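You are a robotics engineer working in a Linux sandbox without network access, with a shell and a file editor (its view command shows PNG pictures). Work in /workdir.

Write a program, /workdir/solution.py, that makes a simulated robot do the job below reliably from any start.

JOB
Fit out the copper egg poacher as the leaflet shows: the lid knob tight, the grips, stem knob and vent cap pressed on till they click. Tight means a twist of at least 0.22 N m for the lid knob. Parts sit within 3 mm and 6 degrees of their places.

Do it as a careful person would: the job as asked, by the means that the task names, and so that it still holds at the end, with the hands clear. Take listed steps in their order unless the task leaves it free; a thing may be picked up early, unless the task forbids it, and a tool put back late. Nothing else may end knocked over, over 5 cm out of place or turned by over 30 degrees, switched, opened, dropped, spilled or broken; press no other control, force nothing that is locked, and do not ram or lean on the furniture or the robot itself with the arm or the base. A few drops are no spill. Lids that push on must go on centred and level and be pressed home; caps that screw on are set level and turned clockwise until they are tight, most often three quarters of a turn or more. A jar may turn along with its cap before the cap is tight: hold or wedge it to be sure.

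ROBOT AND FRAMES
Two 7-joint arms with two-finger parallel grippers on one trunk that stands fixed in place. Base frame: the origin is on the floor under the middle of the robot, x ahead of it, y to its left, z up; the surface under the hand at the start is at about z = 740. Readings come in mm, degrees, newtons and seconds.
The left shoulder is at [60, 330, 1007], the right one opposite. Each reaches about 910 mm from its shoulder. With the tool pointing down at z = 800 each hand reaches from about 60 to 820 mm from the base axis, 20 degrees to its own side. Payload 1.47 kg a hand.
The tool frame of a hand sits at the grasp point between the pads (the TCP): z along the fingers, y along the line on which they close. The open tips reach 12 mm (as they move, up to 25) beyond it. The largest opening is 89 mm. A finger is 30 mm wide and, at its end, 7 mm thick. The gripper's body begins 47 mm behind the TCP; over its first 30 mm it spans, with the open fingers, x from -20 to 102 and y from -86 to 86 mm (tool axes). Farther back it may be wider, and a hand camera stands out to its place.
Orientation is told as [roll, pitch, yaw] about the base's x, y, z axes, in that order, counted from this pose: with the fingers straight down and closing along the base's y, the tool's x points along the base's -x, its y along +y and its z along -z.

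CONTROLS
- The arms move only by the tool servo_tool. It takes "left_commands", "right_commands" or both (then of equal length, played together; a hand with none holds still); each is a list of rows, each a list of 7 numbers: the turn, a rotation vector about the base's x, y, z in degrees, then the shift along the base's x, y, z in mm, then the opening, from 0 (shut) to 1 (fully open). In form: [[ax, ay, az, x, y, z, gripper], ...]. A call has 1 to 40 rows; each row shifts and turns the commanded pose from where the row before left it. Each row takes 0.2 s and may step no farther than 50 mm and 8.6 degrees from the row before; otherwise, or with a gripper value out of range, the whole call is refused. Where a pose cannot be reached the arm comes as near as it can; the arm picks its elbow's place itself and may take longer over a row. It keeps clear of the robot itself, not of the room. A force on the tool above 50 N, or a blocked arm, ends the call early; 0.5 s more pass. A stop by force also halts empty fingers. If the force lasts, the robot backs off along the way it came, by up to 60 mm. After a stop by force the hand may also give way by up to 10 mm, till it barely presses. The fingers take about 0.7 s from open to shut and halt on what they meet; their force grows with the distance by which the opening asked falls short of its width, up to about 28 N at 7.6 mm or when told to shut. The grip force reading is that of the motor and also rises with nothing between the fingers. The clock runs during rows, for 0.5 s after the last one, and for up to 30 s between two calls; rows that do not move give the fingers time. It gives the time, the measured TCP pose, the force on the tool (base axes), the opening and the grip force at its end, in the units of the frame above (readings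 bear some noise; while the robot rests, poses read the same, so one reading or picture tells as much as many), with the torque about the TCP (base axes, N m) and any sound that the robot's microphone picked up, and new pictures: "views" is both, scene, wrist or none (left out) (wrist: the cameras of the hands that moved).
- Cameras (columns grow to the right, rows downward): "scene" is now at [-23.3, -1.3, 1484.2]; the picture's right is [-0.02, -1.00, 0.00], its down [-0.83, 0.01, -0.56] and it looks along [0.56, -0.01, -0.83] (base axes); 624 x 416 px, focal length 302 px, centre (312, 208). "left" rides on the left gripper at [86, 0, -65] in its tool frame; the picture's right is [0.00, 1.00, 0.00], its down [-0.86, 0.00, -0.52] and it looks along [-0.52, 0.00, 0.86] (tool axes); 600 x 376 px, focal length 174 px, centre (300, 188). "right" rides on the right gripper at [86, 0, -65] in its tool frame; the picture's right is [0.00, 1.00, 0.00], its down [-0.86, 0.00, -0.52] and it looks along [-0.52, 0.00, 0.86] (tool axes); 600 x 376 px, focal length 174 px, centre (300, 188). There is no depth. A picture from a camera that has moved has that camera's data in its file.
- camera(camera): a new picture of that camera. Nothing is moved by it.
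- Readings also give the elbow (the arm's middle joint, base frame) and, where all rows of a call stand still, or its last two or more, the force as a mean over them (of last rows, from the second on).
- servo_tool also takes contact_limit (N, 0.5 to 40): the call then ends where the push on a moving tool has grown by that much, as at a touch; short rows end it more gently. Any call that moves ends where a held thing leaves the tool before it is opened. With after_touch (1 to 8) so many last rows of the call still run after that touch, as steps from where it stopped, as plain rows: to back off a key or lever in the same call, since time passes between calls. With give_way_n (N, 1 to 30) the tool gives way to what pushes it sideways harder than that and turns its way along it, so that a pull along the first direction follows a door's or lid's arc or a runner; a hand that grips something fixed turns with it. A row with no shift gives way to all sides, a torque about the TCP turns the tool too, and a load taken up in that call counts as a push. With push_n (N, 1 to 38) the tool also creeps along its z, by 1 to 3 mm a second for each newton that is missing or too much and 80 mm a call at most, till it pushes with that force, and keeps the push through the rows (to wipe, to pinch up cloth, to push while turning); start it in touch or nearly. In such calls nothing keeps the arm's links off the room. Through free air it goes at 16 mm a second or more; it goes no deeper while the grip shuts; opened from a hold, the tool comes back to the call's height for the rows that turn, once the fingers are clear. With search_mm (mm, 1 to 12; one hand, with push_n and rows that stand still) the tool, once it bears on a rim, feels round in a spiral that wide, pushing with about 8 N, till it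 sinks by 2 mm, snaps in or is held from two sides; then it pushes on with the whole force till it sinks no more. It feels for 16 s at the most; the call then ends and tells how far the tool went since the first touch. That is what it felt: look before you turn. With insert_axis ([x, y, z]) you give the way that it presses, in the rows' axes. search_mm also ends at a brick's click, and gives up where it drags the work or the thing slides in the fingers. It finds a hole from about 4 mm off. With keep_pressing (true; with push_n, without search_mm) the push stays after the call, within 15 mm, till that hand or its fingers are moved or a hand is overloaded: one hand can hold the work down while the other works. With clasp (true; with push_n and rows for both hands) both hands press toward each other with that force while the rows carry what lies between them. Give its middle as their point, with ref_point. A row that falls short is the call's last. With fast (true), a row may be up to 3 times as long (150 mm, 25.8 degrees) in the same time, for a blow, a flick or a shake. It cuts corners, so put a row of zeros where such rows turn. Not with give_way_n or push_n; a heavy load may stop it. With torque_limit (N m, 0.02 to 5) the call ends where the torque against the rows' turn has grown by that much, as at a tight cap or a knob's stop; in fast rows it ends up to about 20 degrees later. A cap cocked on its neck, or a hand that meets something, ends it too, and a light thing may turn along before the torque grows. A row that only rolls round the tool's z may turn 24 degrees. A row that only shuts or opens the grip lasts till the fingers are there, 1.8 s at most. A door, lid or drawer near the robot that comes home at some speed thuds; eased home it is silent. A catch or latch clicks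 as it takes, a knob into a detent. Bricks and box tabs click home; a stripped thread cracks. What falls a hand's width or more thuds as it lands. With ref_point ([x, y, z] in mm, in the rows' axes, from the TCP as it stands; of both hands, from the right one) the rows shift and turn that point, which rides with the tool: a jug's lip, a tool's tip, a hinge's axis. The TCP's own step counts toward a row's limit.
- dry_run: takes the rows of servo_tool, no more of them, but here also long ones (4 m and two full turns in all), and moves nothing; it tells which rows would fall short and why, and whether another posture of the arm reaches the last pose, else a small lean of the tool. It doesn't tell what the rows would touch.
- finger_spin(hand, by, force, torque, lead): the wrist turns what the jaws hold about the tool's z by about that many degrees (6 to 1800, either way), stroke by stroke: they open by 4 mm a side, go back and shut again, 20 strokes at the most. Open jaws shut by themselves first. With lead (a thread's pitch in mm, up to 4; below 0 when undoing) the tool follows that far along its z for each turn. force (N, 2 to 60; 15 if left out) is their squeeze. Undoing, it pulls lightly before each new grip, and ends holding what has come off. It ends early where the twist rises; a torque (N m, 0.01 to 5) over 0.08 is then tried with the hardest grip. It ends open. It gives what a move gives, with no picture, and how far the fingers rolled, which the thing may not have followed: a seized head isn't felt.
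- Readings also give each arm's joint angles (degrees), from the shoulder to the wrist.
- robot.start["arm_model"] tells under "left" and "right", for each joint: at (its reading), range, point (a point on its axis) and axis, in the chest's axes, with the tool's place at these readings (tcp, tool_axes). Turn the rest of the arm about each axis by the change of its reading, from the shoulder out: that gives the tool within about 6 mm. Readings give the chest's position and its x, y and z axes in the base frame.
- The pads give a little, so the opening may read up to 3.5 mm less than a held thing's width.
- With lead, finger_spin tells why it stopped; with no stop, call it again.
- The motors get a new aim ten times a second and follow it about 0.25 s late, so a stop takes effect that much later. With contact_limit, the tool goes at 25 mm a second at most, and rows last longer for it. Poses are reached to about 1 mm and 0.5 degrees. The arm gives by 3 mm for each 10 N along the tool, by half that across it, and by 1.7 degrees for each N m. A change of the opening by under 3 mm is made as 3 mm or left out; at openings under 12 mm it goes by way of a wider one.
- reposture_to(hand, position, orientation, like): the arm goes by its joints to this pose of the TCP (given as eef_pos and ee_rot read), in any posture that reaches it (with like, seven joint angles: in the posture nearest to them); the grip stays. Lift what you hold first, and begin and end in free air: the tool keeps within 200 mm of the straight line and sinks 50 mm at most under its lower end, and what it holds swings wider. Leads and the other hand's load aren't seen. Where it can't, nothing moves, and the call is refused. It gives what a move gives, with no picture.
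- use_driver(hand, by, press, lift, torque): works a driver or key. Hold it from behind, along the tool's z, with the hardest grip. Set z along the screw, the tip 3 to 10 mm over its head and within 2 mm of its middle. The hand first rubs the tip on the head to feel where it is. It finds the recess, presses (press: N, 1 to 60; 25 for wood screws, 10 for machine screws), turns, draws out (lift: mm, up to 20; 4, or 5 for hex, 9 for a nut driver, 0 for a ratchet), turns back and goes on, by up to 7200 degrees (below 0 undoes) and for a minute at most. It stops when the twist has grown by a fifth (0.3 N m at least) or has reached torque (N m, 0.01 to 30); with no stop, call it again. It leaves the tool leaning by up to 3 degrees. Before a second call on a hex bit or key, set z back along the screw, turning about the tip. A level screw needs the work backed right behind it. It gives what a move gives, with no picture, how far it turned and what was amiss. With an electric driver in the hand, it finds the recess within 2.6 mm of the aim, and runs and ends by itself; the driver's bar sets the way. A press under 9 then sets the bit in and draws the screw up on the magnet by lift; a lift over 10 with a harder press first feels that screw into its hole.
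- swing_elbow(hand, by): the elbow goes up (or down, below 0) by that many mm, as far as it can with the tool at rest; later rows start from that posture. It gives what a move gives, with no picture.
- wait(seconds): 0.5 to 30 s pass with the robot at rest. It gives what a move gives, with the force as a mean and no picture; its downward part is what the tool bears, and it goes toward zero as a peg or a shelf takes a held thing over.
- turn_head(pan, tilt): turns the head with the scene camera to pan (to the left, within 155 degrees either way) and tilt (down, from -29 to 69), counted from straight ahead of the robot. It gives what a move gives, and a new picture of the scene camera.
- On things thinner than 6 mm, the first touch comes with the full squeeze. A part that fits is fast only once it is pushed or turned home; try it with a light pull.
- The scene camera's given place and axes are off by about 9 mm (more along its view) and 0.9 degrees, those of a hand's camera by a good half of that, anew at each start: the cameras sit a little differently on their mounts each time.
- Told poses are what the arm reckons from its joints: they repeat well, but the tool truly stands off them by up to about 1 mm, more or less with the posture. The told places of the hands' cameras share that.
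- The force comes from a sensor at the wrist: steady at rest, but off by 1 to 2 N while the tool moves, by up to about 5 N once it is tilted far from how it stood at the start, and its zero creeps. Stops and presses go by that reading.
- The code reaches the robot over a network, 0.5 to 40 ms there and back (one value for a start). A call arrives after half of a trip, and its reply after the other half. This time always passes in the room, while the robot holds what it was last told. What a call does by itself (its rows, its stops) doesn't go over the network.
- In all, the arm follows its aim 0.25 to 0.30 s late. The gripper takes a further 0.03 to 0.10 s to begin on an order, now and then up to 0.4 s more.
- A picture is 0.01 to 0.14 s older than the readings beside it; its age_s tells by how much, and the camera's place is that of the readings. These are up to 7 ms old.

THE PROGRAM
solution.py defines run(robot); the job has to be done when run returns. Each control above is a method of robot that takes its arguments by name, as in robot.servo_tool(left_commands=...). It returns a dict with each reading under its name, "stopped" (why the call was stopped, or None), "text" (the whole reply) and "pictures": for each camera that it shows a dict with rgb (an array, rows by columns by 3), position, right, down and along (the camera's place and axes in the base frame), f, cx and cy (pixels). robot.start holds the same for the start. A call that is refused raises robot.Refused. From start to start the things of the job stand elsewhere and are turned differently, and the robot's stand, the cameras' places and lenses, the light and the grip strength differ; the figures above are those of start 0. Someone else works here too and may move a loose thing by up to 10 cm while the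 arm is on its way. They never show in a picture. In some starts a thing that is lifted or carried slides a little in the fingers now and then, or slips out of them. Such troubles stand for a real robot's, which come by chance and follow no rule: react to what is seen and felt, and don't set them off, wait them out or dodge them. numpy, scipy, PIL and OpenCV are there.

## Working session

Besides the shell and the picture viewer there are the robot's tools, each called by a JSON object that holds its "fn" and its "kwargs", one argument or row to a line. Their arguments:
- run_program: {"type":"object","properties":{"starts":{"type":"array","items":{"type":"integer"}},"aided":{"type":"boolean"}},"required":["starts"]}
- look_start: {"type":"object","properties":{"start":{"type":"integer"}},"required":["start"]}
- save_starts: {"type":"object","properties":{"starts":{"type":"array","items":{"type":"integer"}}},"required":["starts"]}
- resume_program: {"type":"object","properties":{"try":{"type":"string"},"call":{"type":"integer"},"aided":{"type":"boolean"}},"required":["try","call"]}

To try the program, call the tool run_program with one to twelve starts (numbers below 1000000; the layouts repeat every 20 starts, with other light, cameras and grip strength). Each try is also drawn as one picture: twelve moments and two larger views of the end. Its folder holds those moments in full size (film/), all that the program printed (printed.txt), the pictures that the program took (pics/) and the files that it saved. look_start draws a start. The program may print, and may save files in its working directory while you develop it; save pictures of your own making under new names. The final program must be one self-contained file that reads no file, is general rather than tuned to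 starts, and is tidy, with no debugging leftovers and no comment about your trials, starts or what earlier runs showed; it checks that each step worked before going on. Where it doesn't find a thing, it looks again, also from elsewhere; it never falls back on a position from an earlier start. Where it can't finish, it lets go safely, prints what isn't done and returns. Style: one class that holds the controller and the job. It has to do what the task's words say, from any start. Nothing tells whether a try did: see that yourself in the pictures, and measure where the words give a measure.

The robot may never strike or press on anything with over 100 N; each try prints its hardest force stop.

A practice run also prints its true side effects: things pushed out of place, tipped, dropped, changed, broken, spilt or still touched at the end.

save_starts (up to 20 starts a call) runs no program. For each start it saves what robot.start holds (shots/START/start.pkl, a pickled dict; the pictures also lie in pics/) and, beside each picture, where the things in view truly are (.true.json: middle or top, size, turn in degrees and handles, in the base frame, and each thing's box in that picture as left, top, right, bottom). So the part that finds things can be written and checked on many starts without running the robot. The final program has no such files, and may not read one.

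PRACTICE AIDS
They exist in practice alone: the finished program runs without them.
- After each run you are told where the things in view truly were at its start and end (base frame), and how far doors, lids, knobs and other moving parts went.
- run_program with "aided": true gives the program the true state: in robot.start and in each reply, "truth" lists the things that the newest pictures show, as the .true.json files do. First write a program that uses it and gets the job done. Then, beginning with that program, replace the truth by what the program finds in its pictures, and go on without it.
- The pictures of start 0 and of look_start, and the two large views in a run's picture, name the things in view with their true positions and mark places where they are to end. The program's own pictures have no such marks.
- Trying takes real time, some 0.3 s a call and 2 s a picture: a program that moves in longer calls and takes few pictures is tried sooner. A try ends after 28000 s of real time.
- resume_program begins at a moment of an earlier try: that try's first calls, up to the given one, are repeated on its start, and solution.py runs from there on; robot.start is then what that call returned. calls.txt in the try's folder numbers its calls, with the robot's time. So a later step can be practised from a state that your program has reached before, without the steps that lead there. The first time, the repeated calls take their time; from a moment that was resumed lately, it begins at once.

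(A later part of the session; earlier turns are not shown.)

```bash
cd /workdir; cat src/40_plan.py
```

```text
    # ------------------------------------------------------------------ planning

    def within_reach(self, hand, points):
        distance = np.linalg.norm(np.asarray(points)[..., :2] - self.arms[hand].point[0][:2], axis=-1)
        return (distance > NEAREST) & (distance < FARTHEST)

    def grasp(self, hand, thing, yaw, pose):
        """The way to take hold of a standing part in order to fit it, or None if the hand can't get there."""
        held = STEP_OF[thing.kind.name].hold
        place = placed(held.point, pose) + fingertip(held.width) * UP
        over = place + (thing.kind.posts[:, 2].max() - held.point[2] + 12) * UP
        joints = self.posture(hand, place, yaw)
        if joints is None or self.posture(hand, over, yaw) is None:
            return None
        for spare in (14, 7):
            gap = self.clearance(hand, joints, held.width + spare, [thing])
            if gap > (-2 if raised(pose) else 3):
                return Record(hand=hand, thing=thing, width=held.width, slack=3, yaw=yaw, lean=PLUMB, place=place,
                              over=over, opening=held.width + spare, roll=joints[6],
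                              cost=abs(joints[6]) / 60 - min(gap, 20) - spare + apart(place, self.arms[hand].point[0]) / 50)
        return None

    def grasps(self, hand, thing, pose):
        turn = STEP_OF[thing.kind.name].hold.turn
        if apart(pose, self.arms[hand].point[0]) > 760:
            return []
        yaws = range(0, 360, 30) if turn is None else pose[3] + turn + np.array([0, 180])
        return list(filter(None, (self.grasp(hand, thing, yaw, pose) for yaw in yaws)))

    def open_places(self, task):
        """The places of a step that are still empty, in the frame of their base."""
        if task.kind is LID:
            pan = self.fitted(PAN)[0].pose
            return [max(task.places, key=lambda place: heading(pan[3] + place[3]) @ [-1, -1, 0])]
        return [place for place in task.places if all(apart(place, part.local) > 20 for part in self.fitted(task.kind))]

    def goals(self, task):
        """The poses in which a step still awaits parts."""
        return [within(base.pose, place) for base in self.fitted(task.base) for place in self.open_places(task)]

    def settings(self, hand, task, place, turn):
        """The ways to fit a part that is held with this turn against the hand."""
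        base = self.fitted(task.base)[0]
        goal, width = within(base.pose, place), task.hold.width
        seat = placed(task.hold.point, goal) + fingertip(width) * UP
        skip = [thing for thing in self.assembly() if task.kind is not VENT_CAP or thing.kind is not LID_KNOB]
        options = []
        for yaw in goal[3] - turn + np.arange(0, 360, task.kind.period or 30):
            joints = self.posture(hand, seat, yaw)
            if joints is not None and self.posture(hand, seat + (task.entry + 14) * UP, yaw) is not None:
                gap = self.clearance(hand, joints, width + 8, skip)
                if gap > 3:
                    options.append(Record(place=place, yaw=yaw, roll=joints[6],
                                          cost=abs(joints[6]) / 60 - min(gap, 20)
                                          + apart(seat, self.arms[hand].point[0]) / 50))
        return options

    def plan(self, task, things, hands=SIDES, pose=None):
        """The best way to take one of these parts straight to a place, or None."""
        plans, known = [], {}
        for thing in things:
            for hand in sorted(set(hands) - {thing.shuns}):
                for grasp in self.grasps(hand, thing, thing.pose if pose is None else pose):
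                    turn = ((thing.pose if pose is None else pose)[3] - grasp.yaw) * (task.kind.period > 0)
                    if (hand, turn) not in known:
                        known[hand, turn] = [option for place in self.open_places(task)
                                             for option in self.settings(hand, task, place, turn)]
                    plans += [Record(grasp=grasp, place=option.place, yaw=option.yaw,
                                     cost=grasp.cost + option.cost + abs(option.roll - grasp.roll) / 12)
                              for option in known[hand, turn]]
        return min(plans, key=lambda plan: plan.cost, default=None)

    def closing_lines(self, thing):
        """Lines on which the fingers could shut on a part, each with its pinch, its width and a cost.

        A small part may also be gripped anyhow, merely to get it out into the open.
        """
        axes, pinches, lines = attitude(thing.pose), STEP_OF[thing.kind.name].pinches, []
        turns = np.arange(0, 360, 15 if tilt_of(thing.pose) > 20 else 30)
        around = Rotation.from_rotvec(np.radians(turns)[:, None] * axes[:, 2]).apply(heading(bearing(axes[:, 2]) + 90))
        for rank, each in enumerate(pinches):
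            ways = around if each.across is None else [axes[:, each.across], -axes[:, each.across]]
            cost = 15 * rank + self.chance.uniform(0, 25 * self.setbacks)
            lines += [(way, each, each.width, cost) for way in ways if abs(way[2]) < 0.65]
        if thing.kind.spot[2] < 20 and 20 < tilt_of(thing.pose) < 160:
            lines += [(heading(turn), pinches[0], np.ptp(thing.kind.points @ (heading(turn) @ axes)), 150) for turn in turns]
        return lines

    def pinches(self, thing):
        """Ways for the fingers to get round a part however it lies; those that right it best come first."""
        axes, found = attitude(thing.pose), []
        solid, pads = placed(thing.kind.points, thing.pose), box((0, -7, 7, -11.5, 11.5), [0], (9, 6, 4.5, 2.5, 1))
        for (way, each, width, cost), pitch in itertools.product(self.closing_lines(thing), (0, -8, 8, -16, 16, -30, 30, -45, 45)):
            yaw, lean = bearing(way) - 90, (pitch, math.degrees(math.asin(way[2])))
            tool = tool_axes(yaw, lean)
            release, left = righting(axes[:, 2] @ tool)
            depths = pads[:, 2] + each.span * abs(axes[:, 2] @ tool[:, 2])
            places = placed(each.point, thing.pose) - (pads * [1, 0, -1] + fingertip(width) * UP) @ tool.T
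            down = -tool_axes(0, (release, 0))[2]
            drop = (hand_outline(width) @ down).max() + 1 - ((solid - places[:, None]) @ tool @ down).max(1)
            costs = (cost + max(left - 12, 0) + 5 * np.maximum(drop, 0) + 0.4 * abs(pitch) + 0.8 * abs(lean[1])
                     + 0.4 * np.abs(pads[:, 0]) - 3 * np.minimum(depths, 9) + 1000 * (depths < 4.4))
            for spare in (14, 7):
                shape = hand_outline(width + spare, 9)
                points = places[:, None] + (shape + (fingertip(width) - fingertip(width + spare)) * UP) @ tool.T
                local = (points - thing.pose[:3]) @ axes
                own = np.maximum(gaps_to(thing.kind.posts, local).min(-1), -local[..., 2]).min(1)
                margins = 0.05 * (fingertip(width) - shape[:, 2])
                fit = (own > 0.4) & (costs < 800) & ((points[..., 2] - margins).min(1) > TABLE + 1.4)
                if not fit.any():
                    continue
                gaps = (self.room(points[fit], [thing]) - margins).min(1)
                total = np.where(gaps > 1.2, costs[fit] - 2 * np.minimum(gaps, 10) - 1.5 * spare, np.inf)
                if np.isfinite(total.min()):
                    place = places[fit][total.argmin()]
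                    found.append(Record(thing=thing, width=width, slack=3 if left < 150 else 8, yaw=yaw, lean=lean,
                                        place=place, over=place - max(35, width / 2 + 22) * tool[:, 2],
                                        opening=width + spare, cost=total.min()))
        return sorted(found, key=lambda grasp: grasp.cost)

    def gets_there(self, hand, grasp):
        """Whether an arm can go down the line of a grasp."""
        postures = [self.posture(hand, place, grasp.yaw, grasp.lean) for place in np.linspace(grasp.place, grasp.over, 3)]
        return (all(joints is not None and self.clearance(hand, joints, grasp.opening, [grasp.thing]) > 1
                    for joints in postures) and np.abs(postures[0] - postures[-1]).max() < 40)

    def free_spots(self, thing, near, wish, keep_out):
        """Places on the table with room for a part and for the fingers, the nearest and roomiest first."""
        radius = thing.kind.spot[3]
        spots = box(range(200, 760, 15), range(-520, 521, 15), [TABLE])
        spots = spots[self.on_table(spots, radius + wish - 20)]
        gaps = self.room(spots, [thing]) - radius
        if keep_out is not None:
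            gaps = np.minimum(gaps, gaps_to(keep_out, spots).min(1) - radius)
        cost = np.linalg.norm(spots[:, :2] - near[:2], axis=1) - 6 * np.minimum(gaps, wish)
        return spots[gaps > 6][np.argsort(cost[gaps > 6])]

    def landing(self, hand, load, start, keep_out=None, onward=False):
        """A way to set down a part, as upright as can be, on a free spot; with onward, it can be fitted from there."""
        thing, task = load.thing, STEP_OF[load.thing.kind.name]
        pitch, left = righting(load.axes[:, 2])
        lean = (round(pitch), 0)
        lowest = np.vstack([load.offset + thing.kind.points @ load.axes.T, hand_outline(load.width)]) @ tool_axes(0, lean)[2]
        middle = load.offset + thing.kind.spot[0] * load.axes[:, 2]
        spots = self.free_spots(thing, thing.pose, 45 if left < 1 else 90, keep_out)
        handy = self.within_reach(hand, spots)
        if onward:
            goals = self.goals(task)
            handy &= np.any([self.within_reach(each, spots) & self.within_reach(each, goals).any() for each in SIDES], 0)
        tried = []
        for spot in spots[handy]:
            if len(tried) == 12:
                break
            if any(apart(spot, other) < 40 for other in tried):
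                continue
            tried.append(spot)
            for yaw in load.grasp.yaw + np.array([0, 45, -45, 90, -90, 135, -135, 180]):
                tool = tool_axes(yaw, lean)
                place = spot - tool @ middle * [1, 1, 0] - lowest.min() * UP
                there = Record(hand=hand, thing=thing, yaw=yaw, lean=lean, place=place, over=place + 40 * UP,
                               opening=load.width + 14, pose=tilted_pose(place + tool @ load.offset, tool @ load.axes))
                if left < 1:
                    there.pose = np.r_[spot, there.pose[3]]
                if (self.gets_there(hand, there) and (not onward or self.plan(task, [thing], pose=there.pose))
                        and self.sweep(hand, load, start, np.r_[place + 15 * UP, yaw, lean]) is not None):
                    return there
        return None

    def plan_shift(self, things, hands=SIDES, keep_out=None, onward=True):
        """A way to shift one of these parts to a better spot: a grasp and a landing, or None."""
        tries = 0
        for grasp in sorted((grasp for thing in things for grasp in self.pinches(thing)), key=lambda grasp: grasp.cost):
            for hand in sorted(set(hands) - {grasp.thing.shuns}, key=lambda hand: hand != self.nearest_hand(grasp.place)):
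                if tries < 16 and apart(grasp.place, self.arms[hand].point[0]) < 850 and self.gets_there(hand, grasp):
                    grasp.hand, tries = hand, tries + 1
                    start = np.r_[grasp.place, grasp.yaw, grasp.lean]
                    landing = self.landing(hand, held_as(grasp, grasp.place), start, keep_out, onward)
                    if landing is not None:
                        return grasp, landing
        return None

    def plan_drag(self, thing, goal):
        """A way to put shut fingertips on a part, as near to its middle as can be, or None."""
        top = np.r_[middle_of(thing)[:2], placed(thing.kind.points, thing.pose)[:, 2].max() + fingertip(0)]
        way = bearing(goal - top)
        for inset, turn, hand in itertools.product((0, 6, 12, 16), (0, 180), SIDES):
            place = top + inset * heading(way)
            touch = Record(hand=hand, thing=thing, place=place, over=place + 70 * UP, yaw=way + turn, lean=PLUMB, opening=0)
            if self.gets_there(hand, touch):
                return touch
        return None

    def handy(self, pan):
        """Whether both hands reach the middle of a pan that stands there, and one or the other all of it."""
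        places = placed([(LUG, 0, 0), (-LUG, 0, 0), (VENT, 0, 0), (-VENT, 0, 0), *HOLES], pan)
        return (all(self.within_reach(hand, pan) for hand in SIDES)
                and np.any([self.within_reach(hand, places) for hand in SIDES], 0).all())

    def plan_slide(self, away_from=None):
        """The easiest way to slide the pan by a lug to a handy place, with the parts that are in its way."""
        pan, options = self.fitted(PAN)[0], []
        loose = without(self.loose(), away_from)
        for change in np.c_[box(range(-260, 161, 20), range(-200, 201, 20), [0]).repeat(5, 0),
                            np.tile([0, 45, -45, 90, -90], 22 * 21)]:
            goal = pan.pose + change
            if not (all(self.handy(goal + [dx, 0, 0, 0]) for dx in (-15, 15)) and self.on_table(goal, 140)):
                continue
            poses = pan.pose + np.linspace(0, 1, 9)[:, None] * change
            swept = np.vstack([np.c_[placed(PAN.posts[:, :3], pose), PAN.posts[:, 3]] for pose in poses])
            if away_from is not None:
                distances = [apart(pose, middle_of(away_from)) for pose in poses]
                ends = gaps_to(swept[-len(PAN.posts):], middle_of(away_from) * [1, 1, 0])
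                if min(distances) < distances[0] or ends.min() < away_from.kind.spot[3] + 40:
                    continue
            if (self.room(swept[:, :3] * [1, 1, 0] + (TABLE + 50) * UP, self.things) - swept[:, 3]).min() < 0:
                continue
            in_way = [thing for thing in loose if gaps_to(swept, thing.pose[:3]).min() < thing.kind.spot[3] + 6]
            options.append(Record(poses=poses, swept=swept, in_way=in_way,
                                  cost=math.hypot(*change[:2]) + abs(change[3]) / 2 + 120 * len(in_way)))
        for option in sorted(options, key=lambda option: option.cost)[:40]:
            for hand in SIDES:
                for lug in STEP_OF[GRIP.name].places:
                    gripped = all(apart(lug, place) > 1 for place in self.open_places(STEP_OF[GRIP.name]))
                    width, tips = (56.2, LUG_TOP + 2) if gripped else (47.0, LUG_TOP - 10)
                    for turn in (0, 180):
                        local = np.array([lug[0] * 1.03, 0, tips + fingertip(width), turn])
                        path = [within(pose, local) for pose in option.poses]
                        postures = [self.posture(hand, pose[:3], pose[3]) for pose in path]
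                        if (all(joints is not None for joints in postures)
                                and np.ptp([joints[6] for joints in postures]) < 160
                                and all(self.clearance(hand, joints, width + 14, self.assembly() + option.in_way) > 4
                                        for joints in postures)):
                            return Record(hand=hand, width=width, local=local, **vars(option))
        return None
```

```bash
cd /workdir; cat src/50_work.py
```

```text
    # ---------------------------------------------------------- taking and leaving

    def examine(self, grasp):
        """Measures a part from close by, just before it is taken; tells whether it is where it was."""
        hand, thing = grasp.hand, grasp.thing
        self.make_way_for(hand)
        if not standing(thing) or raised(thing.pose):
            return True
        self.set_opening(hand, grasp.opening)
        with shunning(grasp):
            views = self.look(hand, top_of(thing), grasp.yaw)
        before = thing.pose
        pose, score = self.locate(views, thing.kind, before, align=True)
        if score > 0.5:
            thing.pose = pose
        self.review(views)
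        if score <= 0.5:
            self.forget(thing, before)
            return False
        thing.pose = pose
        return apart(pose, before) < 12

    def close_on(self, grasp):
        """Lowers the open fingers round something and shuts them; tells whether they have it."""
        hand = grasp.hand
        self.set_opening(hand, grasp.opening)
        self.travel(hand, grasp.over, grasp.yaw, grasp.lean)
        if not self.feel_to(hand, grasp.place) or np.linalg.norm(self.tcp(hand) - grasp.place) < 2.5:
            self.set_opening(hand, 0.0)
            if abs(self.width(hand) - grasp.width) < grasp.slack:
                return True
            self.set_opening(hand, grasp.opening)
        self.servo(hand, grasp.over - self.tcp(hand))
        return False

    def take(self, grasp):
        """Grips a part, and notes how it sits in the fingers."""
        hand, thing = grasp.hand, grasp.thing
        with shunning(grasp):
            taken = self.close_on(grasp)
        if not taken:
            self.forget(thing, thing.pose)
            raise RuntimeError(f"the {hand} hand missed the {thing.kind.name}")
        load = self.held[hand] = held_as(grasp, self.tcp(hand))
        load.width, load.turn = self.width(hand), thing.pose[3] - self.yaw(hand)
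        if thing.kind is GRIP:
            load.turn -= wrap(load.turn, 90)

    def let_go(self, hand, pose, spread):
        """Takes the push off a part, opens the fingers and draws them clear of it."""
        load, self.held[hand] = self.held[hand], None
        load.thing.pose = pose
        self.opening[hand] = max(load.width, load.grasp.width) + spread
        self.servo(hand, 0.25 * self.push(hand) * (self.push(hand) > 5) * UP, rest=3)
        tops = [top_of(thing)[2] for thing in self.things if apart(thing.pose, pose) < 100]
        self.servo(hand, (max(tops) + 40 - self.tcp(hand)[2]) * UP)

    def set_down(self, landing, trusted=True):
        """Puts a part on the table; unless it is sure to stand there, it is then to be looked for."""
        hand, load = landing.hand, self.held[landing.hand]
        level = standing(load.thing)
        self.carry(hand, landing.place + 15 * UP, landing.yaw, landing.lean)
        self.feel_to(hand, landing.place - (2 if level else 6) * UP)
        self.let_go(hand, landing.pose, 14)
        if not (level and trusted):
            self.forget(load.thing, landing.pose)

    def release(self, hand):
        """Lowers what a hand holds onto whatever is under it, and lets go."""
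        load = self.held[hand]
        if load is not None:
            self.feel_to(hand, np.r_[self.aim[hand][:2], TABLE])
            self.let_go(hand, np.r_[self.tcp(hand) + self.axes(hand) @ load.offset, 0], 10)
            self.forget(load.thing, load.thing.pose)

    def put_away(self, hand):
        """Gets rid of a part that a hand still holds after a setback."""
        load = self.held[hand]
        if load is not None and not load.engaged:
            landing = self.landing(hand, load, self.stance(hand))
            if landing is not None:
                self.set_down(landing, trusted=False)
        self.release(hand)

    def shift(self, things, keep_out=None):
        """Stands one of these parts where it is easier to take, or out of the way; tells whether there is a way."""
        onward = keep_out is None and standing(things[0])
        plan = self.plan_shift(things, SIDES, keep_out, onward)
        if plan is None:
            return False
        grasp = plan[0]
        if self.examine(grasp):
            if standing(grasp.thing):
                plan = self.plan_shift([grasp.thing], [grasp.hand], keep_out, onward)
            if plan is not None:
                self.take(plan[0])
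                self.set_down(plan[1])
        return True

    def drag(self, thing, goal):
        """Drags a part toward a place under shut fingertips; tells whether there is a way."""
        touch = self.plan_drag(thing, goal)
        if touch is not None:
            hand = touch.hand
            self.make_way_for(hand)
            self.set_opening(hand, 0.0)
            self.travel(hand, touch.over, touch.yaw)
            if self.feel_to(hand, touch.place - 6 * UP):
                self.servo(hand, (goal - middle_of(thing)) * [1, 1, 0], stride=3, push_n=3)
            self.servo(hand, (touch.over - self.tcp(hand)) * UP)
            self.forget(thing, goal)
        return touch is not None

    def make_room(self, thing):
        """Moves away what keeps the fingers from a part."""
        middle, pan = middle_of(thing), self.fitted(PAN)[0]

        def gap(other):
            return gaps_to(posts_of(other), middle * [1, 1, 0]).min()

        if apart(middle, pan.pose) < PAN_BORE:
            removable = self.fitted(CUP) or ([] if self.fitted(STEM_KNOB) else self.fitted(RACK))
            if removable and not self.fitted(LID):
                self.unfit(min(removable, key=gap))
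                return
            if apart(middle, pan.pose) > 12 and self.drag(thing, pan.pose[:3]):
                return
        else:
            for other in sorted([pan, *without(self.loose(), thing)], key=gap):
                if gap(other) < thing.kind.spot[3] + 60 and (
                        self.slide_pan(thing) if other is pan else self.shift([other], np.array([[*middle, 110]]))):
                    return
        self.forget(thing, middle)
        raise RuntimeError(f"no hand can get hold of the {thing.kind.name}")

    # --------------------------------------------------------------- the poacher

    def sight_poacher(self, views):
        """Measures where the poacher stands; tells whether it is about where it was."""
        anchor = self.anchor()
        pose, score = self.fit(views, self.outlines(anchor), anchor.pose, (7, 3, 1.5, 1.5), align=True)
        if score > 0.4:
            self.relocate_poacher(pose)
        return score > 0.4

    def find_poacher(self, hand, yaw=None, at=None):
        """Looks at the poacher with an empty hand, and for it if it has moved; gives the pictures."""
        for wider in (False, False, True, False):
            self.make_way_for(hand)
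            top = top_of(self.anchor())
            views = self.look(hand, top if at is None else np.r_[at[:2], top[2]],
                              self.fitted(PAN)[0].pose[3] + 90 if yaw is None else yaw)
            found = self.sight_poacher(views)
            self.review(views)
            if found:
                return views
            yaw = at = None
            if wider:
                self.survey()
        raise RuntimeError("the poacher isn't where it was")

    def slide_pan(self, away_from=None):
        """Slides the pan by a lug to a handy place, or first clears its way; tells whether there is a way."""
        plan = self.plan_slide(away_from)
        if plan is None or plan.in_way:
            return plan is not None and self.shift(plan.in_way, keep_out=plan.swept)
        hand, pan = plan.hand, self.fitted(PAN)[0]
        self.set_opening(hand, plan.width + 14)
        self.find_poacher(hand)
        if apart(pan.pose, plan.poses[0]) > 6:
            return True
        start = within(pan.pose, plan.local)
        if not self.close_on(Record(hand=hand, width=plan.width, slack=3, opening=plan.width + 14, place=start[:3],
                                    over=start[:3] + 40 * UP, yaw=start[3], lean=PLUMB)):
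            raise RuntimeError(f"the {hand} hand missed the pan's lug")
        path = [within(pose + pan.pose - plan.poses[0], plan.local) for pose in plan.poses]
        for move in np.diff(path, axis=0):
            if self.servo(hand, move[:3], move[3], stride=5, contact_limit=20):
                break
        self.relocate(pan, within(np.r_[self.tcp(hand)[:2], start[2], self.yaw(hand)], relative(plan.local, np.zeros(4))))
        self.set_opening(hand, plan.width + 14)
        self.servo(hand, 45 * UP)
        self.find_poacher(hand)
        if away_from is not None:
            self.forget(away_from, away_from.pose)
        return True

    # ------------------------------------------------------------------- fitting

    def lower_in(self, hand, task, plan):
        """Brings a part to its place and lowers it in; where it lands on an edge, it feels round for the way."""
        load, anchor = self.held[hand], self.anchor()
        goal = within(self.fitted(task.base)[0].pose, plan.place)
        if task.fixing and raised(load.thing.pose):
            return self.tcp(hand) + (goal[2] - load.thing.pose[2]) * UP
        yaw = plan.yaw + (wrap(goal[3] - load.turn - plan.yaw, task.kind.period) if task.kind.period else 0)
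        seat = goal[:3] - tool_axes(yaw) @ load.offset
        self.carry(hand, seat + (task.entry + 10) * UP, yaw)
        pose, score = self.fit([self.snap(hand)], self.outlines(anchor), anchor.pose, (5, 2, 1.5))
        if score < 0.2 or apart(within(pose, relative(anchor.pose, goal)), goal) > 4:
            raise RuntimeError("the poacher isn't where it was")
        for searches_left in (2, 1, 0):
            self.feel_to(hand, np.r_[self.aim[hand][:2] if searches_left < 2 else seat[:2], seat[2] + task.rest - 2.5])
            if searches_left and self.tcp(hand)[2] > seat[2] + task.rest + 3.5:
                self.servo(hand, rest=2, push_n=8, search_mm=3)
            if self.tcp(hand)[2] < seat[2] + task.rest + 3.5:
                return seat
        raise RuntimeError(f"the {task.kind.name} doesn't go in")

    def press_home(self, hand):
        """Pushes harder and harder until a click is heard; without one, a light pull tells whether it holds."""
        load = self.held[hand]
        for force in range(11, 30, 3):
            if not load.clicked:
                self.servo(hand, rest=3, push_n=force)
        if not load.clicked:
            self.servo(hand, 0.3 * self.push(hand) * UP, rest=2)
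            if not self.feel_to(hand, self.tcp(hand) + 8 * UP):
                raise RuntimeError(f"the {load.thing.kind.name} doesn't click")
            self.servo(hand, rest=3, push_n=4)

    def grip_anew(self, hand, place):
        """Opens the fingers on the knob, turns the hand back and shuts them; gives the twist read while open."""
        load, self.held[hand] = self.held[hand], None
        try:
            self.opening[hand] = load.width + 12
            self.servo(hand, 0.3 * max(self.push(hand), 0) * UP, rest=2)
            self.swing(hand, self.posture(hand, place, bearing(place - self.arms[hand].point[0]) - 25))
            idle = self.twist(hand)
            self.set_opening(hand, 0.0)
            return idle
        finally:
            self.held[hand] = load

    def tighten(self, hand, idle, push):
        """Turns the knob on in small steps while a push holds the lid still; tells whether it got tight."""
        self.servo(hand, rest=3, push_n=push, keep_pressing=True)
        turned = 0.0
        while self.twist(hand) - idle < TIGHT and turned < 32:
            turn = np.clip(45 * (TIGHT + idle - self.twist(hand)), 1.5, 6)
            self.servo(hand, turn=-turn, rest=1, push_n=push, keep_pressing=True)
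            turned += turn
        return self.twist(hand) - idle >= TIGHT

    def screw_home(self, hand, seat):
        """Turns the knob down its thread stroke by stroke, until it is tight."""
        place, push = self.tcp(hand), 15
        self.held[hand].engaged = True
        for _ in range(12):
            roll = self.joints(hand)[6]
            stopped = self.servo(hand, turn=-min(310, 160 + SIDES[hand] * roll), push_n=6, torque_limit=0.12)
            place[2] = max(seat[2], place[2] - PITCH * abs(self.joints(hand)[6] - roll) / 360)
            idle = self.grip_anew(hand, place)
            if stopped:
                if self.tighten(hand, idle, push):
                    return
                push = min(push + 3, 24)
                self.grip_anew(hand, place)
        raise RuntimeError("the lid knob doesn't get tight")

    def judge(self, views, part):
        """The pose of a part that merely rests in its place, and what is wrong with it, if anything."""
        base, what, pose = part.base, part.kind, part.pose
        if what is LID:
            base.pose = self.fit(views, self.outlines(base)[1:], base.pose)[0]
            pose = pose if self.borne_by(part) else self.find_turn(views, what, pose)
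        pose, score = self.fit(views, self.outlines(part), pose, (3, 2, 1.5), (1, 1, 0, what in (RACK, LID)))
        if what is CUP:
            pose = self.find_tab(views, pose)
        error = relative(within(base.pose, part.place), pose)
        if score < 0.36 or math.hypot(*error[:2]) > 3.5:
            return pose, "astray"
        if what in (LID, RACK):
            part.local = relative(base.pose, pose)
            self.relocate(part, pose)
        return pose, "turned" if what.period and abs(wrap(error[3], what.period)) > 3.6 else None

    def true_up(self, hand, part, knob):
        """Lifts a part a little by the knob that is fixed on it, and turns it back into line."""
        goal = within(part.base.pose, part.place)
        grasp = min(self.grasps(hand, knob, knob.pose), key=lambda grasp: grasp.cost, default=None)
        if grasp is not None and self.close_on(grasp):
            self.servo(hand, 5 * UP, stride=2)
            self.servo(hand, turn=wrap(goal[3] - part.pose[3], part.kind.period), pace=2)
            self.feel_to(hand, grasp.place - UP)
            self.set_opening(hand, grasp.opening)
            self.servo(hand, 45 * UP)
            self.relocate(part, goal)

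    def inspect(self, hand, views, part):
        """Tells whether a part sits well; one that a second look faults too is turned back, or counts as loose."""
        pose, fault = self.judge(views, part)
        knobs = [other for other in self.borne_by(part) if other.kind in (STEM_KNOB, LID_KNOB)]
        while fault and self.refits < 10 and (knobs and fault == "turned" or not self.borne_by(part)):
            pose, fault = self.judge(self.look(hand, top_of((knobs + [part])[0]), self.yaw(hand) + 45, 4), part)
            if fault:
                print(f"the {part.kind.name} is {fault}")
                self.refits += 1
            if fault == "turned" and knobs:
                self.true_up(hand, part, knobs[0])
            elif fault and not knobs:
                part.base, part.pose = None, pose
                if fault == "astray":
                    self.forget(part, pose)
                return False
        return True

    def fit_part(self, task, plan):
        """Takes one part of a step to its place, fixes it there and checks it."""
        hand, part, base = plan.grasp.hand, plan.grasp.thing, self.fitted(task.base)[0]
        views = self.find_poacher(hand, plan.yaw, within(base.pose, plan.place))
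        beneath = self.fitted(RACK) + self.fitted(CUP) if task.kind is LID else [base] * (base.kind is not PAN)
        if not all(self.inspect(hand, views, each) for each in beneath) or not self.examine(plan.grasp):
            return
        plan = self.plan(task, [part], [hand])
        if plan is None:
            return
        self.take(plan.grasp)
        seat = self.lower_in(hand, task, plan)
        if task.fixing == "press":
            self.press_home(hand)
        elif task.fixing == "screw":
            self.screw_home(hand, seat)
        part.base, part.place, part.local, part.shapes = base, plan.place, plan.place, task.seated
        self.let_go(hand, within(base.pose, plan.place), 10)
        views = self.find_poacher(hand, plan.yaw, part.pose)
        if task.kind is not GRIP:
            self.inspect(hand, views, base if task.fixing else part)

    # ------------------------------------------------------------------- the job

    def undone(self):
        return [task for task in STEPS if len(self.fitted(task.kind)) < task.kind.count]

    def advance(self):
        """Does the next thing that needs doing."""
        task = self.undone()[0]
        holding = [hand for hand in SIDES if self.held[hand] is not None]
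        astray = without(self.loose(), *filter(standing, self.loose()))
        parts = [part for part in self.loose(task.kind) if raised(part.pose)] or self.loose(task.kind)
        if holding:
            self.put_away(holding[0])
        elif self.shaken and not any(each.kind in (LID, RACK) for each in astray + self.lost):
            self.shaken, hand = False, self.nearest_hand(self.anchor().pose)
            self.set_opening(hand, FULL_OPEN)
            self.find_poacher(hand)
        elif astray:
            self.shift(astray) or self.make_room(astray[0])
        elif self.lost:
            self.seek(self.lost.pop())
        elif not (parts and self.fitted(PAN)):
            self.survey()
            if self.fitted(PAN):
                self.lost.append(loss_of(task.kind))
        elif self.handy(self.fitted(PAN)[0].pose) or not self.slide_pan():
            plan = self.plan(task, parts)
            if plan is not None:
                self.fit_part(task, plan)
            elif raised(parts[0].pose):
                self.unfit(parts[0])
            else:
                self.shift(parts) or self.make_room(parts[0])

    def finish(self):
        """Empties the hands, takes them away, and tells what isn't done."""
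        for hand, action in itertools.product(SIDES, (self.put_away, self.release, self.park)):
            try:
                action(hand)
            except (RuntimeError, self.robot.Refused) as trouble:
                print(f"while clearing the hands: {trouble}")
        missing = [f"{task.kind.count - len(self.fitted(task.kind))} x {task.kind.name}" for task in self.undone()]
        print("not fitted: " + ", ".join(missing) if missing else "the poacher is fitted out")

    def work(self):
        """Goes on until all is fitted, or until many tries in a row have brought no part further."""
        most, tries = 0, 0
        while self.undone() and tries < 40 and self.setbacks < 8:
            try:
                self.advance()
            except (RuntimeError, self.robot.Refused) as trouble:
                print(f"setback: {trouble}")
                self.setbacks, self.shaken = self.setbacks + 1, self.anchor() is not None
            tries += 1
            if len(self.assembly()) > most:
                most, tries, self.setbacks = len(self.assembly()), 0, 0
        self.finish()


def run(robot):
    PoacherJob(robot).work()
```

```bash
cd /workdir; cat w/dev_log.py w/off.py w/mk.sh w/p.sh w/res.sh w/ed.py w/dev_x.py; ls; ls runs 2>/dev/null | tail -30
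```

```text
import pickle, traceback, time as _time
np.set_printoptions(suppress=True, precision=2, linewidth=200)
_LOG = []
def _strip(x):
    return Record(kind=x.kind.name, pose=x.pose.copy(), fitted=x.base is not None)
def _wrap(name, after):
    f = getattr(PoacherJob, name)
    def g(self, *a, **k):
        r = f(self, *a, **k); after(self, r, *a, **k); return r
    setattr(PoacherJob, name, g)
def _snap(j, v, cam):
    h = j.held.get(cam)
    _LOG.append(dict(cam=cam, f=v.f, axes=v.axes, origin=v.origin, centre=v.centre, mounts=dict(j.mounts), things=[_strip(t) for t in j.things], leaflet=j.leaflet, table=j.table,
        held=None if h is None else dict(kind=h.thing.kind.name, offset=h.offset, outline=h.outline, width=h.width), truth=j.last_truth,
        state={k: x for k, x in j.now.items() if k not in ('pictures', 'arm_model', 'truth')}))
_OUT = open('say.txt', 'w')
def _say(j, *a): print('%5.0f #%d' % (j.now['t'], len(_LOG)), *a, flush=True, file=_OUT)
_print = print
def print(*a, file=None, flush=True):
    _print(*a, file=_OUT, flush=True)
    if file is None: _print(*[str(x)[:300] for x in a])
def _st(j, h): return '%s y%.1f F%s T%.2f w%.1f' % (j.tcp(h), j.yaw(h), np.array(j.now[h + '_wrist_force']), j.twist(h), j.width(h))
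_wrap('snap', _snap)
_wrap('survey', lambda j, r: _say(j, 'survey', ' '.join('%s(%.0f,%.0f,%.0f)' % (t.kind.name.split()[0], *t.pose[[0, 1, 3]]) for t in j.things), 'leaflet', j.leaflet))
_wrap('take', lambda j, r, g: _say(j, 'took', g.thing.kind.name, g.hand, g.thing.pose, 'yaw %.0f lean %.0f %.0f' % (g.yaw, *g.lean), 'off', j.held[g.hand].offset, 'w', j.held[g.hand].width))
_wrap('set_down', lambda j, r, l, **k: _say(j, 'set down', l.pose, 'yaw %.0f pitch %.0f' % (l.yaw, l.lean[0])))
def _tr(j, what, pose):
    c = [t for t in j.last_truth or [] if t['name'] == _TN.get(what.name, what.name)]
    t = min(c, key=lambda t: apart(t['centre'], pose), default=None)
    return '' if t is None else 'true err %s tilt %.0f' % (np.round(placed([0, 0, t['size'][2] / 2], pose) - t['centre'], 1), t['tilt'])
_wrap('identify', lambda j, r, v, what, lead, *a: _say(j, '  identify', what.name, lead.round(), r[0].round(), 'tilt %.0f sc %.2f' % (tilt_of(r[0]), r[1]), _tr(j, what, r[0])))
_wrap('leads', lambda j, r, v, what: _say(j, '  leads', what.name, *[l.round(2) for l in r]))
_wrap('make_room', lambda j, r, t: _say(j, '  made room for', t.kind.name))
_wrap('slide_pan', lambda j, r, *a: _say(j, '  slide', r))
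_co = PoacherJob.close_on
def _co2(j, g):
    r = _co(j, g)
    if not r: _say(j, '  MISS', g.place, 'yaw %.0f lean %.0f %.0f' % (g.yaw, *g.lean), 'width', g.width, 'last', j.last_shut)
    return r
PoacherJob.close_on = _co2
_ft = PoacherJob.feel_to
def _ft2(j, h, place):
    r = _ft(j, h, place); j.last_shut = ('short by', j.tcp(h) - place); return r
PoacherJob.feel_to = _ft2
_so = PoacherJob.set_opening
def _so2(j, h, o):
    _so(j, h, o)
    if o == 0: j.last_shut = (*j.last_shut, 'w', j.width(h))
PoacherJob.set_opening = _so2
_wrap('lower_in', lambda j, r, h, task, plan: _say(j, '  in', j.tcp(h) - r, 'F', np.array(j.now[h + '_wrist_force']), 'j3 %.0f' % j.joints(h)[2]))
_sv = PoacherJob.servo
def _sv2(j, h, *a, **k):
    if 'search_mm' not in k: return _sv(j, h, *a, **k)
    p = j.tcp(h); r = _sv(j, h, *a, **k); _say(j, '    SEARCH', j.tcp(h) - p, np.array(j.now[h + '_wrist_force']), r, [l[:150] for l in j.now['text'].splitlines() if 'felt' in l or 'sank' in l or 'search' in l]); return r
PoacherJob.servo = _sv2
_wrap('press_home', lambda j, r, h: _say(j, '  pressed', _st(j, h)))
_wrap('screw_home', lambda j, r, h, *a: _say(j, '  screwed', _st(j, h)))
_TN = {'pan': 'copper pan', 'rack': 'cup rack', 'lid': 'copper lid', 'collar': 'brass knob collar'}
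def _true(j, thing, near=None):
    c = [t for t in j.last_truth or [] if t['name'] == _TN.get(thing.kind.name, thing.kind.name)]
    t = min(c, key=lambda t: apart(t['centre'], thing.pose if near is None else near), default=None)
    return None if t is None else np.r_[t['centre'][:2], t['foot_top_z'][0], thing.pose[3] + wrap(t['yaw'] - thing.pose[3], thing.kind.period or 1e-6)]
def _rel(j, p, base):
    a, b = _true(j, base), _true(j, p)
    return '' if a is None or b is None else np.round(relative(a, b) - p.place, 1)
_in = PoacherJob.judge
def _in2(j, v, p):
    base = p.base; true = _rel(j, p, base); pose, r = _in(j, v, p)
    e = relative(within(base.pose, p.place), pose); e[3] = wrap(e[3], p.kind.period or 1e-6)
    _say(j, '  OFF ' + r if r else '  sits', p.kind.name, np.round(e, 1), '%.2f' % j.last_fit[1], 'true', true); return pose, r
PoacherJob.judge = _in2
_wrap('tighten', lambda j, r, h, *a: _say(j, '    tighten', r, a, _st(j, h)))
_fit = PoacherJob.fit; PoacherJob.fits = []
def _fit2(self, *a, **k):
    self.last_fit = _fit(self, *a, **k); self.fits = self.fits[-5:] + [(*self.last_fit, a[1])]; return self.last_fit
PoacherJob.fit = _fit2
_sp = PoacherJob.sight_poacher
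def _sp2(j, views):
    p = j.anchor().pose.copy()
    try: return _sp(j, views)
    finally: _say(j, '  poacher', j.last_fit[0], 'd', j.last_fit[0] - p, '%.2f' % j.last_fit[1])
PoacherJob.sight_poacher = _sp2
_note = PoacherJob.note
def _note2(j, h, reply, aim=None):
    heard = [l for l in reply['text'].splitlines() if l.startswith('heard') and 'snap' not in l]
    if heard or reply['stopped'] and not any(w in reply['stopped'] for w in ('as much as was asked', 'by as much', 'torque', 'twist')):
        _say(j, '    !', reply['stopped'], heard, reply[h + '_eef_pos'])
    return _note(j, h, reply, aim)
PoacherJob.note = _note2
def _snap2(self, camera):
    o = self.robot.camera(camera=camera); self.last_truth = o.get('truth')
    v = self.develop(camera, o['pictures'][camera]); _snap(self, v, camera)
    return v
PoacherJob.snap = _snap2
import io, base64, zlib
_STATES, _CALLS, _RESUME = {}, [0], None
_FIXED = {('k', i): k for i, k in enumerate(KINDS)}; _FIXED['p', 0] = PLUMB
class _P(pickle.Pickler):
    def persistent_id(self, o):
        return next((key for key, k in _FIXED.items() if k is o), None) if isinstance(o, Record) or o is PLUMB else None
class _U(pickle.Unpickler):
    def persistent_load(self, key): return _FIXED[tuple(key)]
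def _keep(j):
    for t in j.things: t.sightings = []
    b = io.BytesIO(); _P(b).dump({k: v for k, v in vars(j).items() if k not in ('robot', 'now', 'last_fit', 'last_truth', 'fits')})
    _STATES[_CALLS[0]] = base64.b64encode(zlib.compress(b.getvalue())).decode()
_ad = PoacherJob.advance
def _ad2(j):
    _say(j, '==', j.undone()[0].kind.name, 'call', _CALLS[0], *['lost ' + l.kind.name for l in j.lost]); _keep(j); _ad(j)
PoacherJob.advance = _ad2
class _Counting:
    def __init__(self, robot): self._r, self.start, self.Refused = robot, robot.start, robot.Refused
    def __getattr__(self, name):
        def call(**k):
            _CALLS[0] += 1
            return getattr(self._r, name)(**k)
        return call
def _run(robot):
    robot = _Counting(robot)
    if _RESUME is None: return PoacherJob(robot).work()
    j = PoacherJob.__new__(PoacherJob); vars(j).update(_U(io.BytesIO(zlib.decompress(base64.b64decode(_RESUME[1])))).load())
    j.robot, j.now, _CALLS[0] = robot, robot.start, _RESUME[0]; vars(j).setdefault('shaken', False)
    j.work()
def run(robot):
    t0 = _time.process_time()
    try: _run(robot)
    except Exception: print(traceback.format_exc(limit=-3)[-700:])
    print('cpu %.0f' % (_time.process_time() - t0))
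    pickle.dump(_LOG, open('log.pkl', 'wb')); pickle.dump(_STATES, open('states.pkl', 'wb'))
_wrap('drag', lambda j, r, t, g: _say(j, '  drag', r, t.kind.name))
_wrap('release', lambda j, r, h: None)
_wrap('true_up', lambda j, r, h, p, k: _say(j, '  TRUED UP', p.kind.name))
import sys,glob,pickle,time,types,os; sys.path.insert(0,'w')
from show import crop,grid
from lay import truth
exec(''.join(open(f).read() for f in sorted(glob.glob('src/[0-9]*.py'))))
np.set_printoptions(suppress=True,precision=2,linewidth=200)
NAMES={'copper pan':PAN,'cup rack':RACK,'egg cup':CUP,'copper lid':LID,'brass knob collar':COLLAR,'side grip':GRIP,'stem knob':STEM_KNOB,'lid knob':LID_KNOB,'vent cap':VENT_CAP}
def load(run):
    d=glob.glob('runs/'+run+'*')[0]; L=pickle.load(open(d+'/log.pkl','rb'))
    k=int(d.split('start')[1]); s=pickle.load(open(f'shots/{k%20}/start.pkl','rb'))
    j=PoacherJob(types.SimpleNamespace(start=s)); return j,L,k
def dev(j,p):
    j.now=p['state']; return j.develop(p['cam'],p)
def terr(T,what,pose):
    c=[t for t in T if NAMES.get(t['name']) is what]
    if not c: return np.full(3,99.)
    t=min(c,key=lambda t:apart(t['centre'],pose))
    return np.r_[pose[:2]-t['centre'][:2],wrap(pose[3]-t['yaw'],what.period) if what.period else 0]
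def draw(j,v,items,c=None,k=1,w=600,h=376,tag='',rot=True,gain=1.0):
    c=v.centre if c is None else (j.project(v,np.array(c[:3],float)) if len(c)>2 else np.array(c))
    rgb=v.rgb*(0.6+0.4*v.open[...,None])
    im=crop(dict(rgb=rgb.astype(np.uint8),tag=''),c,w,h,k,rot=False,gain=gain)
    for shapes,pose in items:
        for s in shapes:
            _,px,_=j.trace(v,s,pose,shapes)
            for q in (px-c)*k+[w/2,h/2]:
                if 0<=q[0]<w-1 and 0<=q[1]<h-1: im[int(round(q[1])),int(round(q[0]))]=(0,255,0)
    if rot and v.camera!='scene': im=cv2.rotate(im,cv2.ROTATE_180)
    cv2.putText(im,tag,(3,14),0,0.5,(0,255,255),1); return im
KIND={k.name:k for k in KINDS}
def load2(run):
    d='runs/'+run if os.path.isdir('runs/'+run) else sorted(glob.glob('runs/'+run+'*'))[-1]; L=pickle.load(open(d+'/log.pkl','rb'))
    k=int(d.split('start')[1]); s=pickle.load(open(f'shots/{k%20}/start.pkl','rb'))
    F=[f for f in sorted(glob.glob(d+'/pics/*.png'),key=lambda f:int(os.path.basename(f).split('_')[0])) if not os.path.basename(f).startswith('000')]
    assert len(F)>=len(L),(len(F),len(L))
    for p,f in zip(L,F): p['file']=f; assert p['cam'] in f
    return PoacherJob(types.SimpleNamespace(start=s)),L
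def view(j,p):
    j.now=p['state']; j.mounts=p['mounts']; j.table=p['table']; j.leaflet=p['leaflet']
    j.held={h:None for h in SIDES}
    if p['held']: j.held[p['cam']]=Record(**p['held'])
    pic=dict(rgb=cv2.imread(p['file'])[...,::-1],right=p['axes'][0],down=p['axes'][1],along=p['axes'][2],f=p['f'],position=p['origin'],cx=p['centre'][0]+.5,cy=p['centre'][1]+.5)
    return j.develop(p['cam'],pic)
def thing(p,name,fitted=None): return [t for t in p['things'] if t.kind==name and fitted in (None,t.fitted)]
def over(j,v,shapes,pose,c=None,k=1.3,w=780,h=490,tag='',win=2,gain=1.0):
    c=v.centre if c is None else j.project(v,np.array(c[:3],float))
    a=draw(j,v,[],c,k,w,h,'',rot=False,gain=gain)
    for s in shapes:
        for q in (j.trace(v,s,pose,shapes)[1]-c)*k+[w/2,h/2]: cv2.circle(a,tuple(int(round(x)) for x in q),1,(0,255,0),-1)
    m=j.match(v,shapes,pose,win); r=j.misfit(m,pose)
    for q,e in zip((m.edges-c)*k+[w/2,h/2],r):
        if abs(e)>0.8: cv2.circle(a,tuple(int(round(x)) for x in q),1,(0,0,255),-1)
    a=cv2.rotate(a,cv2.ROTATE_180); cv2.putText(a,tag,(3,14),0,0.5,(0,255,255),1); return a
def restore(j,p):
    j.now=p['state']; j.mounts=p['mounts']; j.table=p['table']; j.leaflet=p['leaflet']
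    j.things=[Record(kind=KIND[t.kind],pose=t.pose,base=(1 if t.fitted else None),local=None) for t in p['things']]
import io,base64,zlib
_FIXED = {('k', i): k for i, k in enumerate(KINDS)}; _FIXED['p', 0] = PLUMB
class _U(pickle.Unpickler):
    def persistent_load(self, key): return _FIXED[tuple(key)]
def state(run, call):
    d=sorted(glob.glob('runs/'+run+'*'))[-1]; S=pickle.load(open(d+'/states.pkl','rb'))
    j,L=load2(run); vars(j).update(_U(io.BytesIO(zlib.decompress(base64.b64decode(S[call])))).load()); j.now=dict(L[-1]['state'])
    for h in SIDES: put(j,h,j.parking[h])
    return j,L
def put(j,h,q):
    tcp,tool,_,_=j.forward(h,q); j.now=dict(j.now); j.now[h+'_joint angles']=list(q); j.now[h+'_eef_pos']=list(tcp); j.aim[h]=tcp
    j.now[h+'_ee_rot']=list(Rotation.from_matrix(tool@FINGERS_DOWN).as_euler('xyz',degrees=True)); j.now[h+'_grip_width']=j.held[h].width if j.held[h] is not None else j.opening[h]
#!/bin/bash
cd /workdir; cat src/[0-9]*.py w/dev_log.py "$@" > solution.py; python3 -m py_compile solution.py && echo built
#!/bin/bash
d=$(ls -d runs/*_start* | tail -1); [ -n "$1" ] && d=$(ls -d runs/$1* | tail -1)
sed -E 's/; the commanded pose[^[]*//; s/\[\]$//; s/ +/ /g' $d/say.txt | cut -c1-${2:-170}
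#!/bin/bash
cd /workdir; d=$(ls -d runs/$1* | tail -1)
python3 -c "
import pickle; s=pickle.load(open('$d/states.pkl','rb')); print('_RESUME =', repr(($2, s[$2])))" > w/_res.py
shift; shift; w/mk.sh w/_res.py "$@"
def sub(fn, a, b, n=1):
    fn = 'src/' + fn; s = open(fn).read(); assert s.count(a) >= 1, (fn, a); open(fn, 'w').write(s.replace(a, b) if n == 0 else s.replace(a, b, n))
def cut(fn, a, b, new):
    fn = 'src/' + fn; s = open(fn).read(); i = s.index(a); k = s.index(b, i + 1) if b else len(s); open(fn, 'w').write(s[:i] + new + s[k:])
H, M, V, S, P, W = '00_head.py', '10_motion.py', '20_vision.py', '30_survey.py', '40_plan.py', '50_work.py'

_play = PoacherJob.play
_X = Record(rng=None, drops=0)
def _play2(j, hand, moves, **o):
    load = j.held[hand]
    if _X.rng is None: _X.rng = np.random.default_rng(int(j.robot.start['left_eef_pos'][0] * 10) + _SEED)
    if load is None or o or np.abs(moves[:, 3:5]).sum() < 40 or _X.drops >= _MAX or _X.rng.random() > _RATE.get(load.thing.kind.name, _RATE[None]):
        return _play(j, hand, moves, **o)
    k = 1 + int(len(moves) * _X.rng.random() ** 0.6); w = load.width; _X.drops += 1
    rows = [m + [0. if i < k else min(1., (w + 14) / FULL_OPEN)] for i, m in enumerate(moves.tolist() + [[0.] * 6] * 3)][:min(k + 2, 40)]
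    j.now = j.robot.servo_tool(**{hand + '_commands': rows}); j.aim[hand] = j.tcp(hand); j.opening[hand] = w + 14
    _say(j, 'INJECT', load.thing.kind.name, j.tcp(hand)); j.lose(hand)
PoacherJob.play = _play2
_SEED, _MAX, _RATE = 0, 6, {None: 0.33}
__pycache__
old
pics
runs
shots
solution.py
src
start0
w
038_start18
039_start0
039_start1
039_start12
039_start16
039_start19
039_start2
039_start3
039_start4
039_start5
039_start6
039_start7
039_start8
040_start10
040_start14
040_start2
040_start5
040_start9
041_start10
041_start11
041_start12
041_start13
042_start10
042_start11
042_start12
042_start13
043_start13
044_start10
045_start13
046_start13
```

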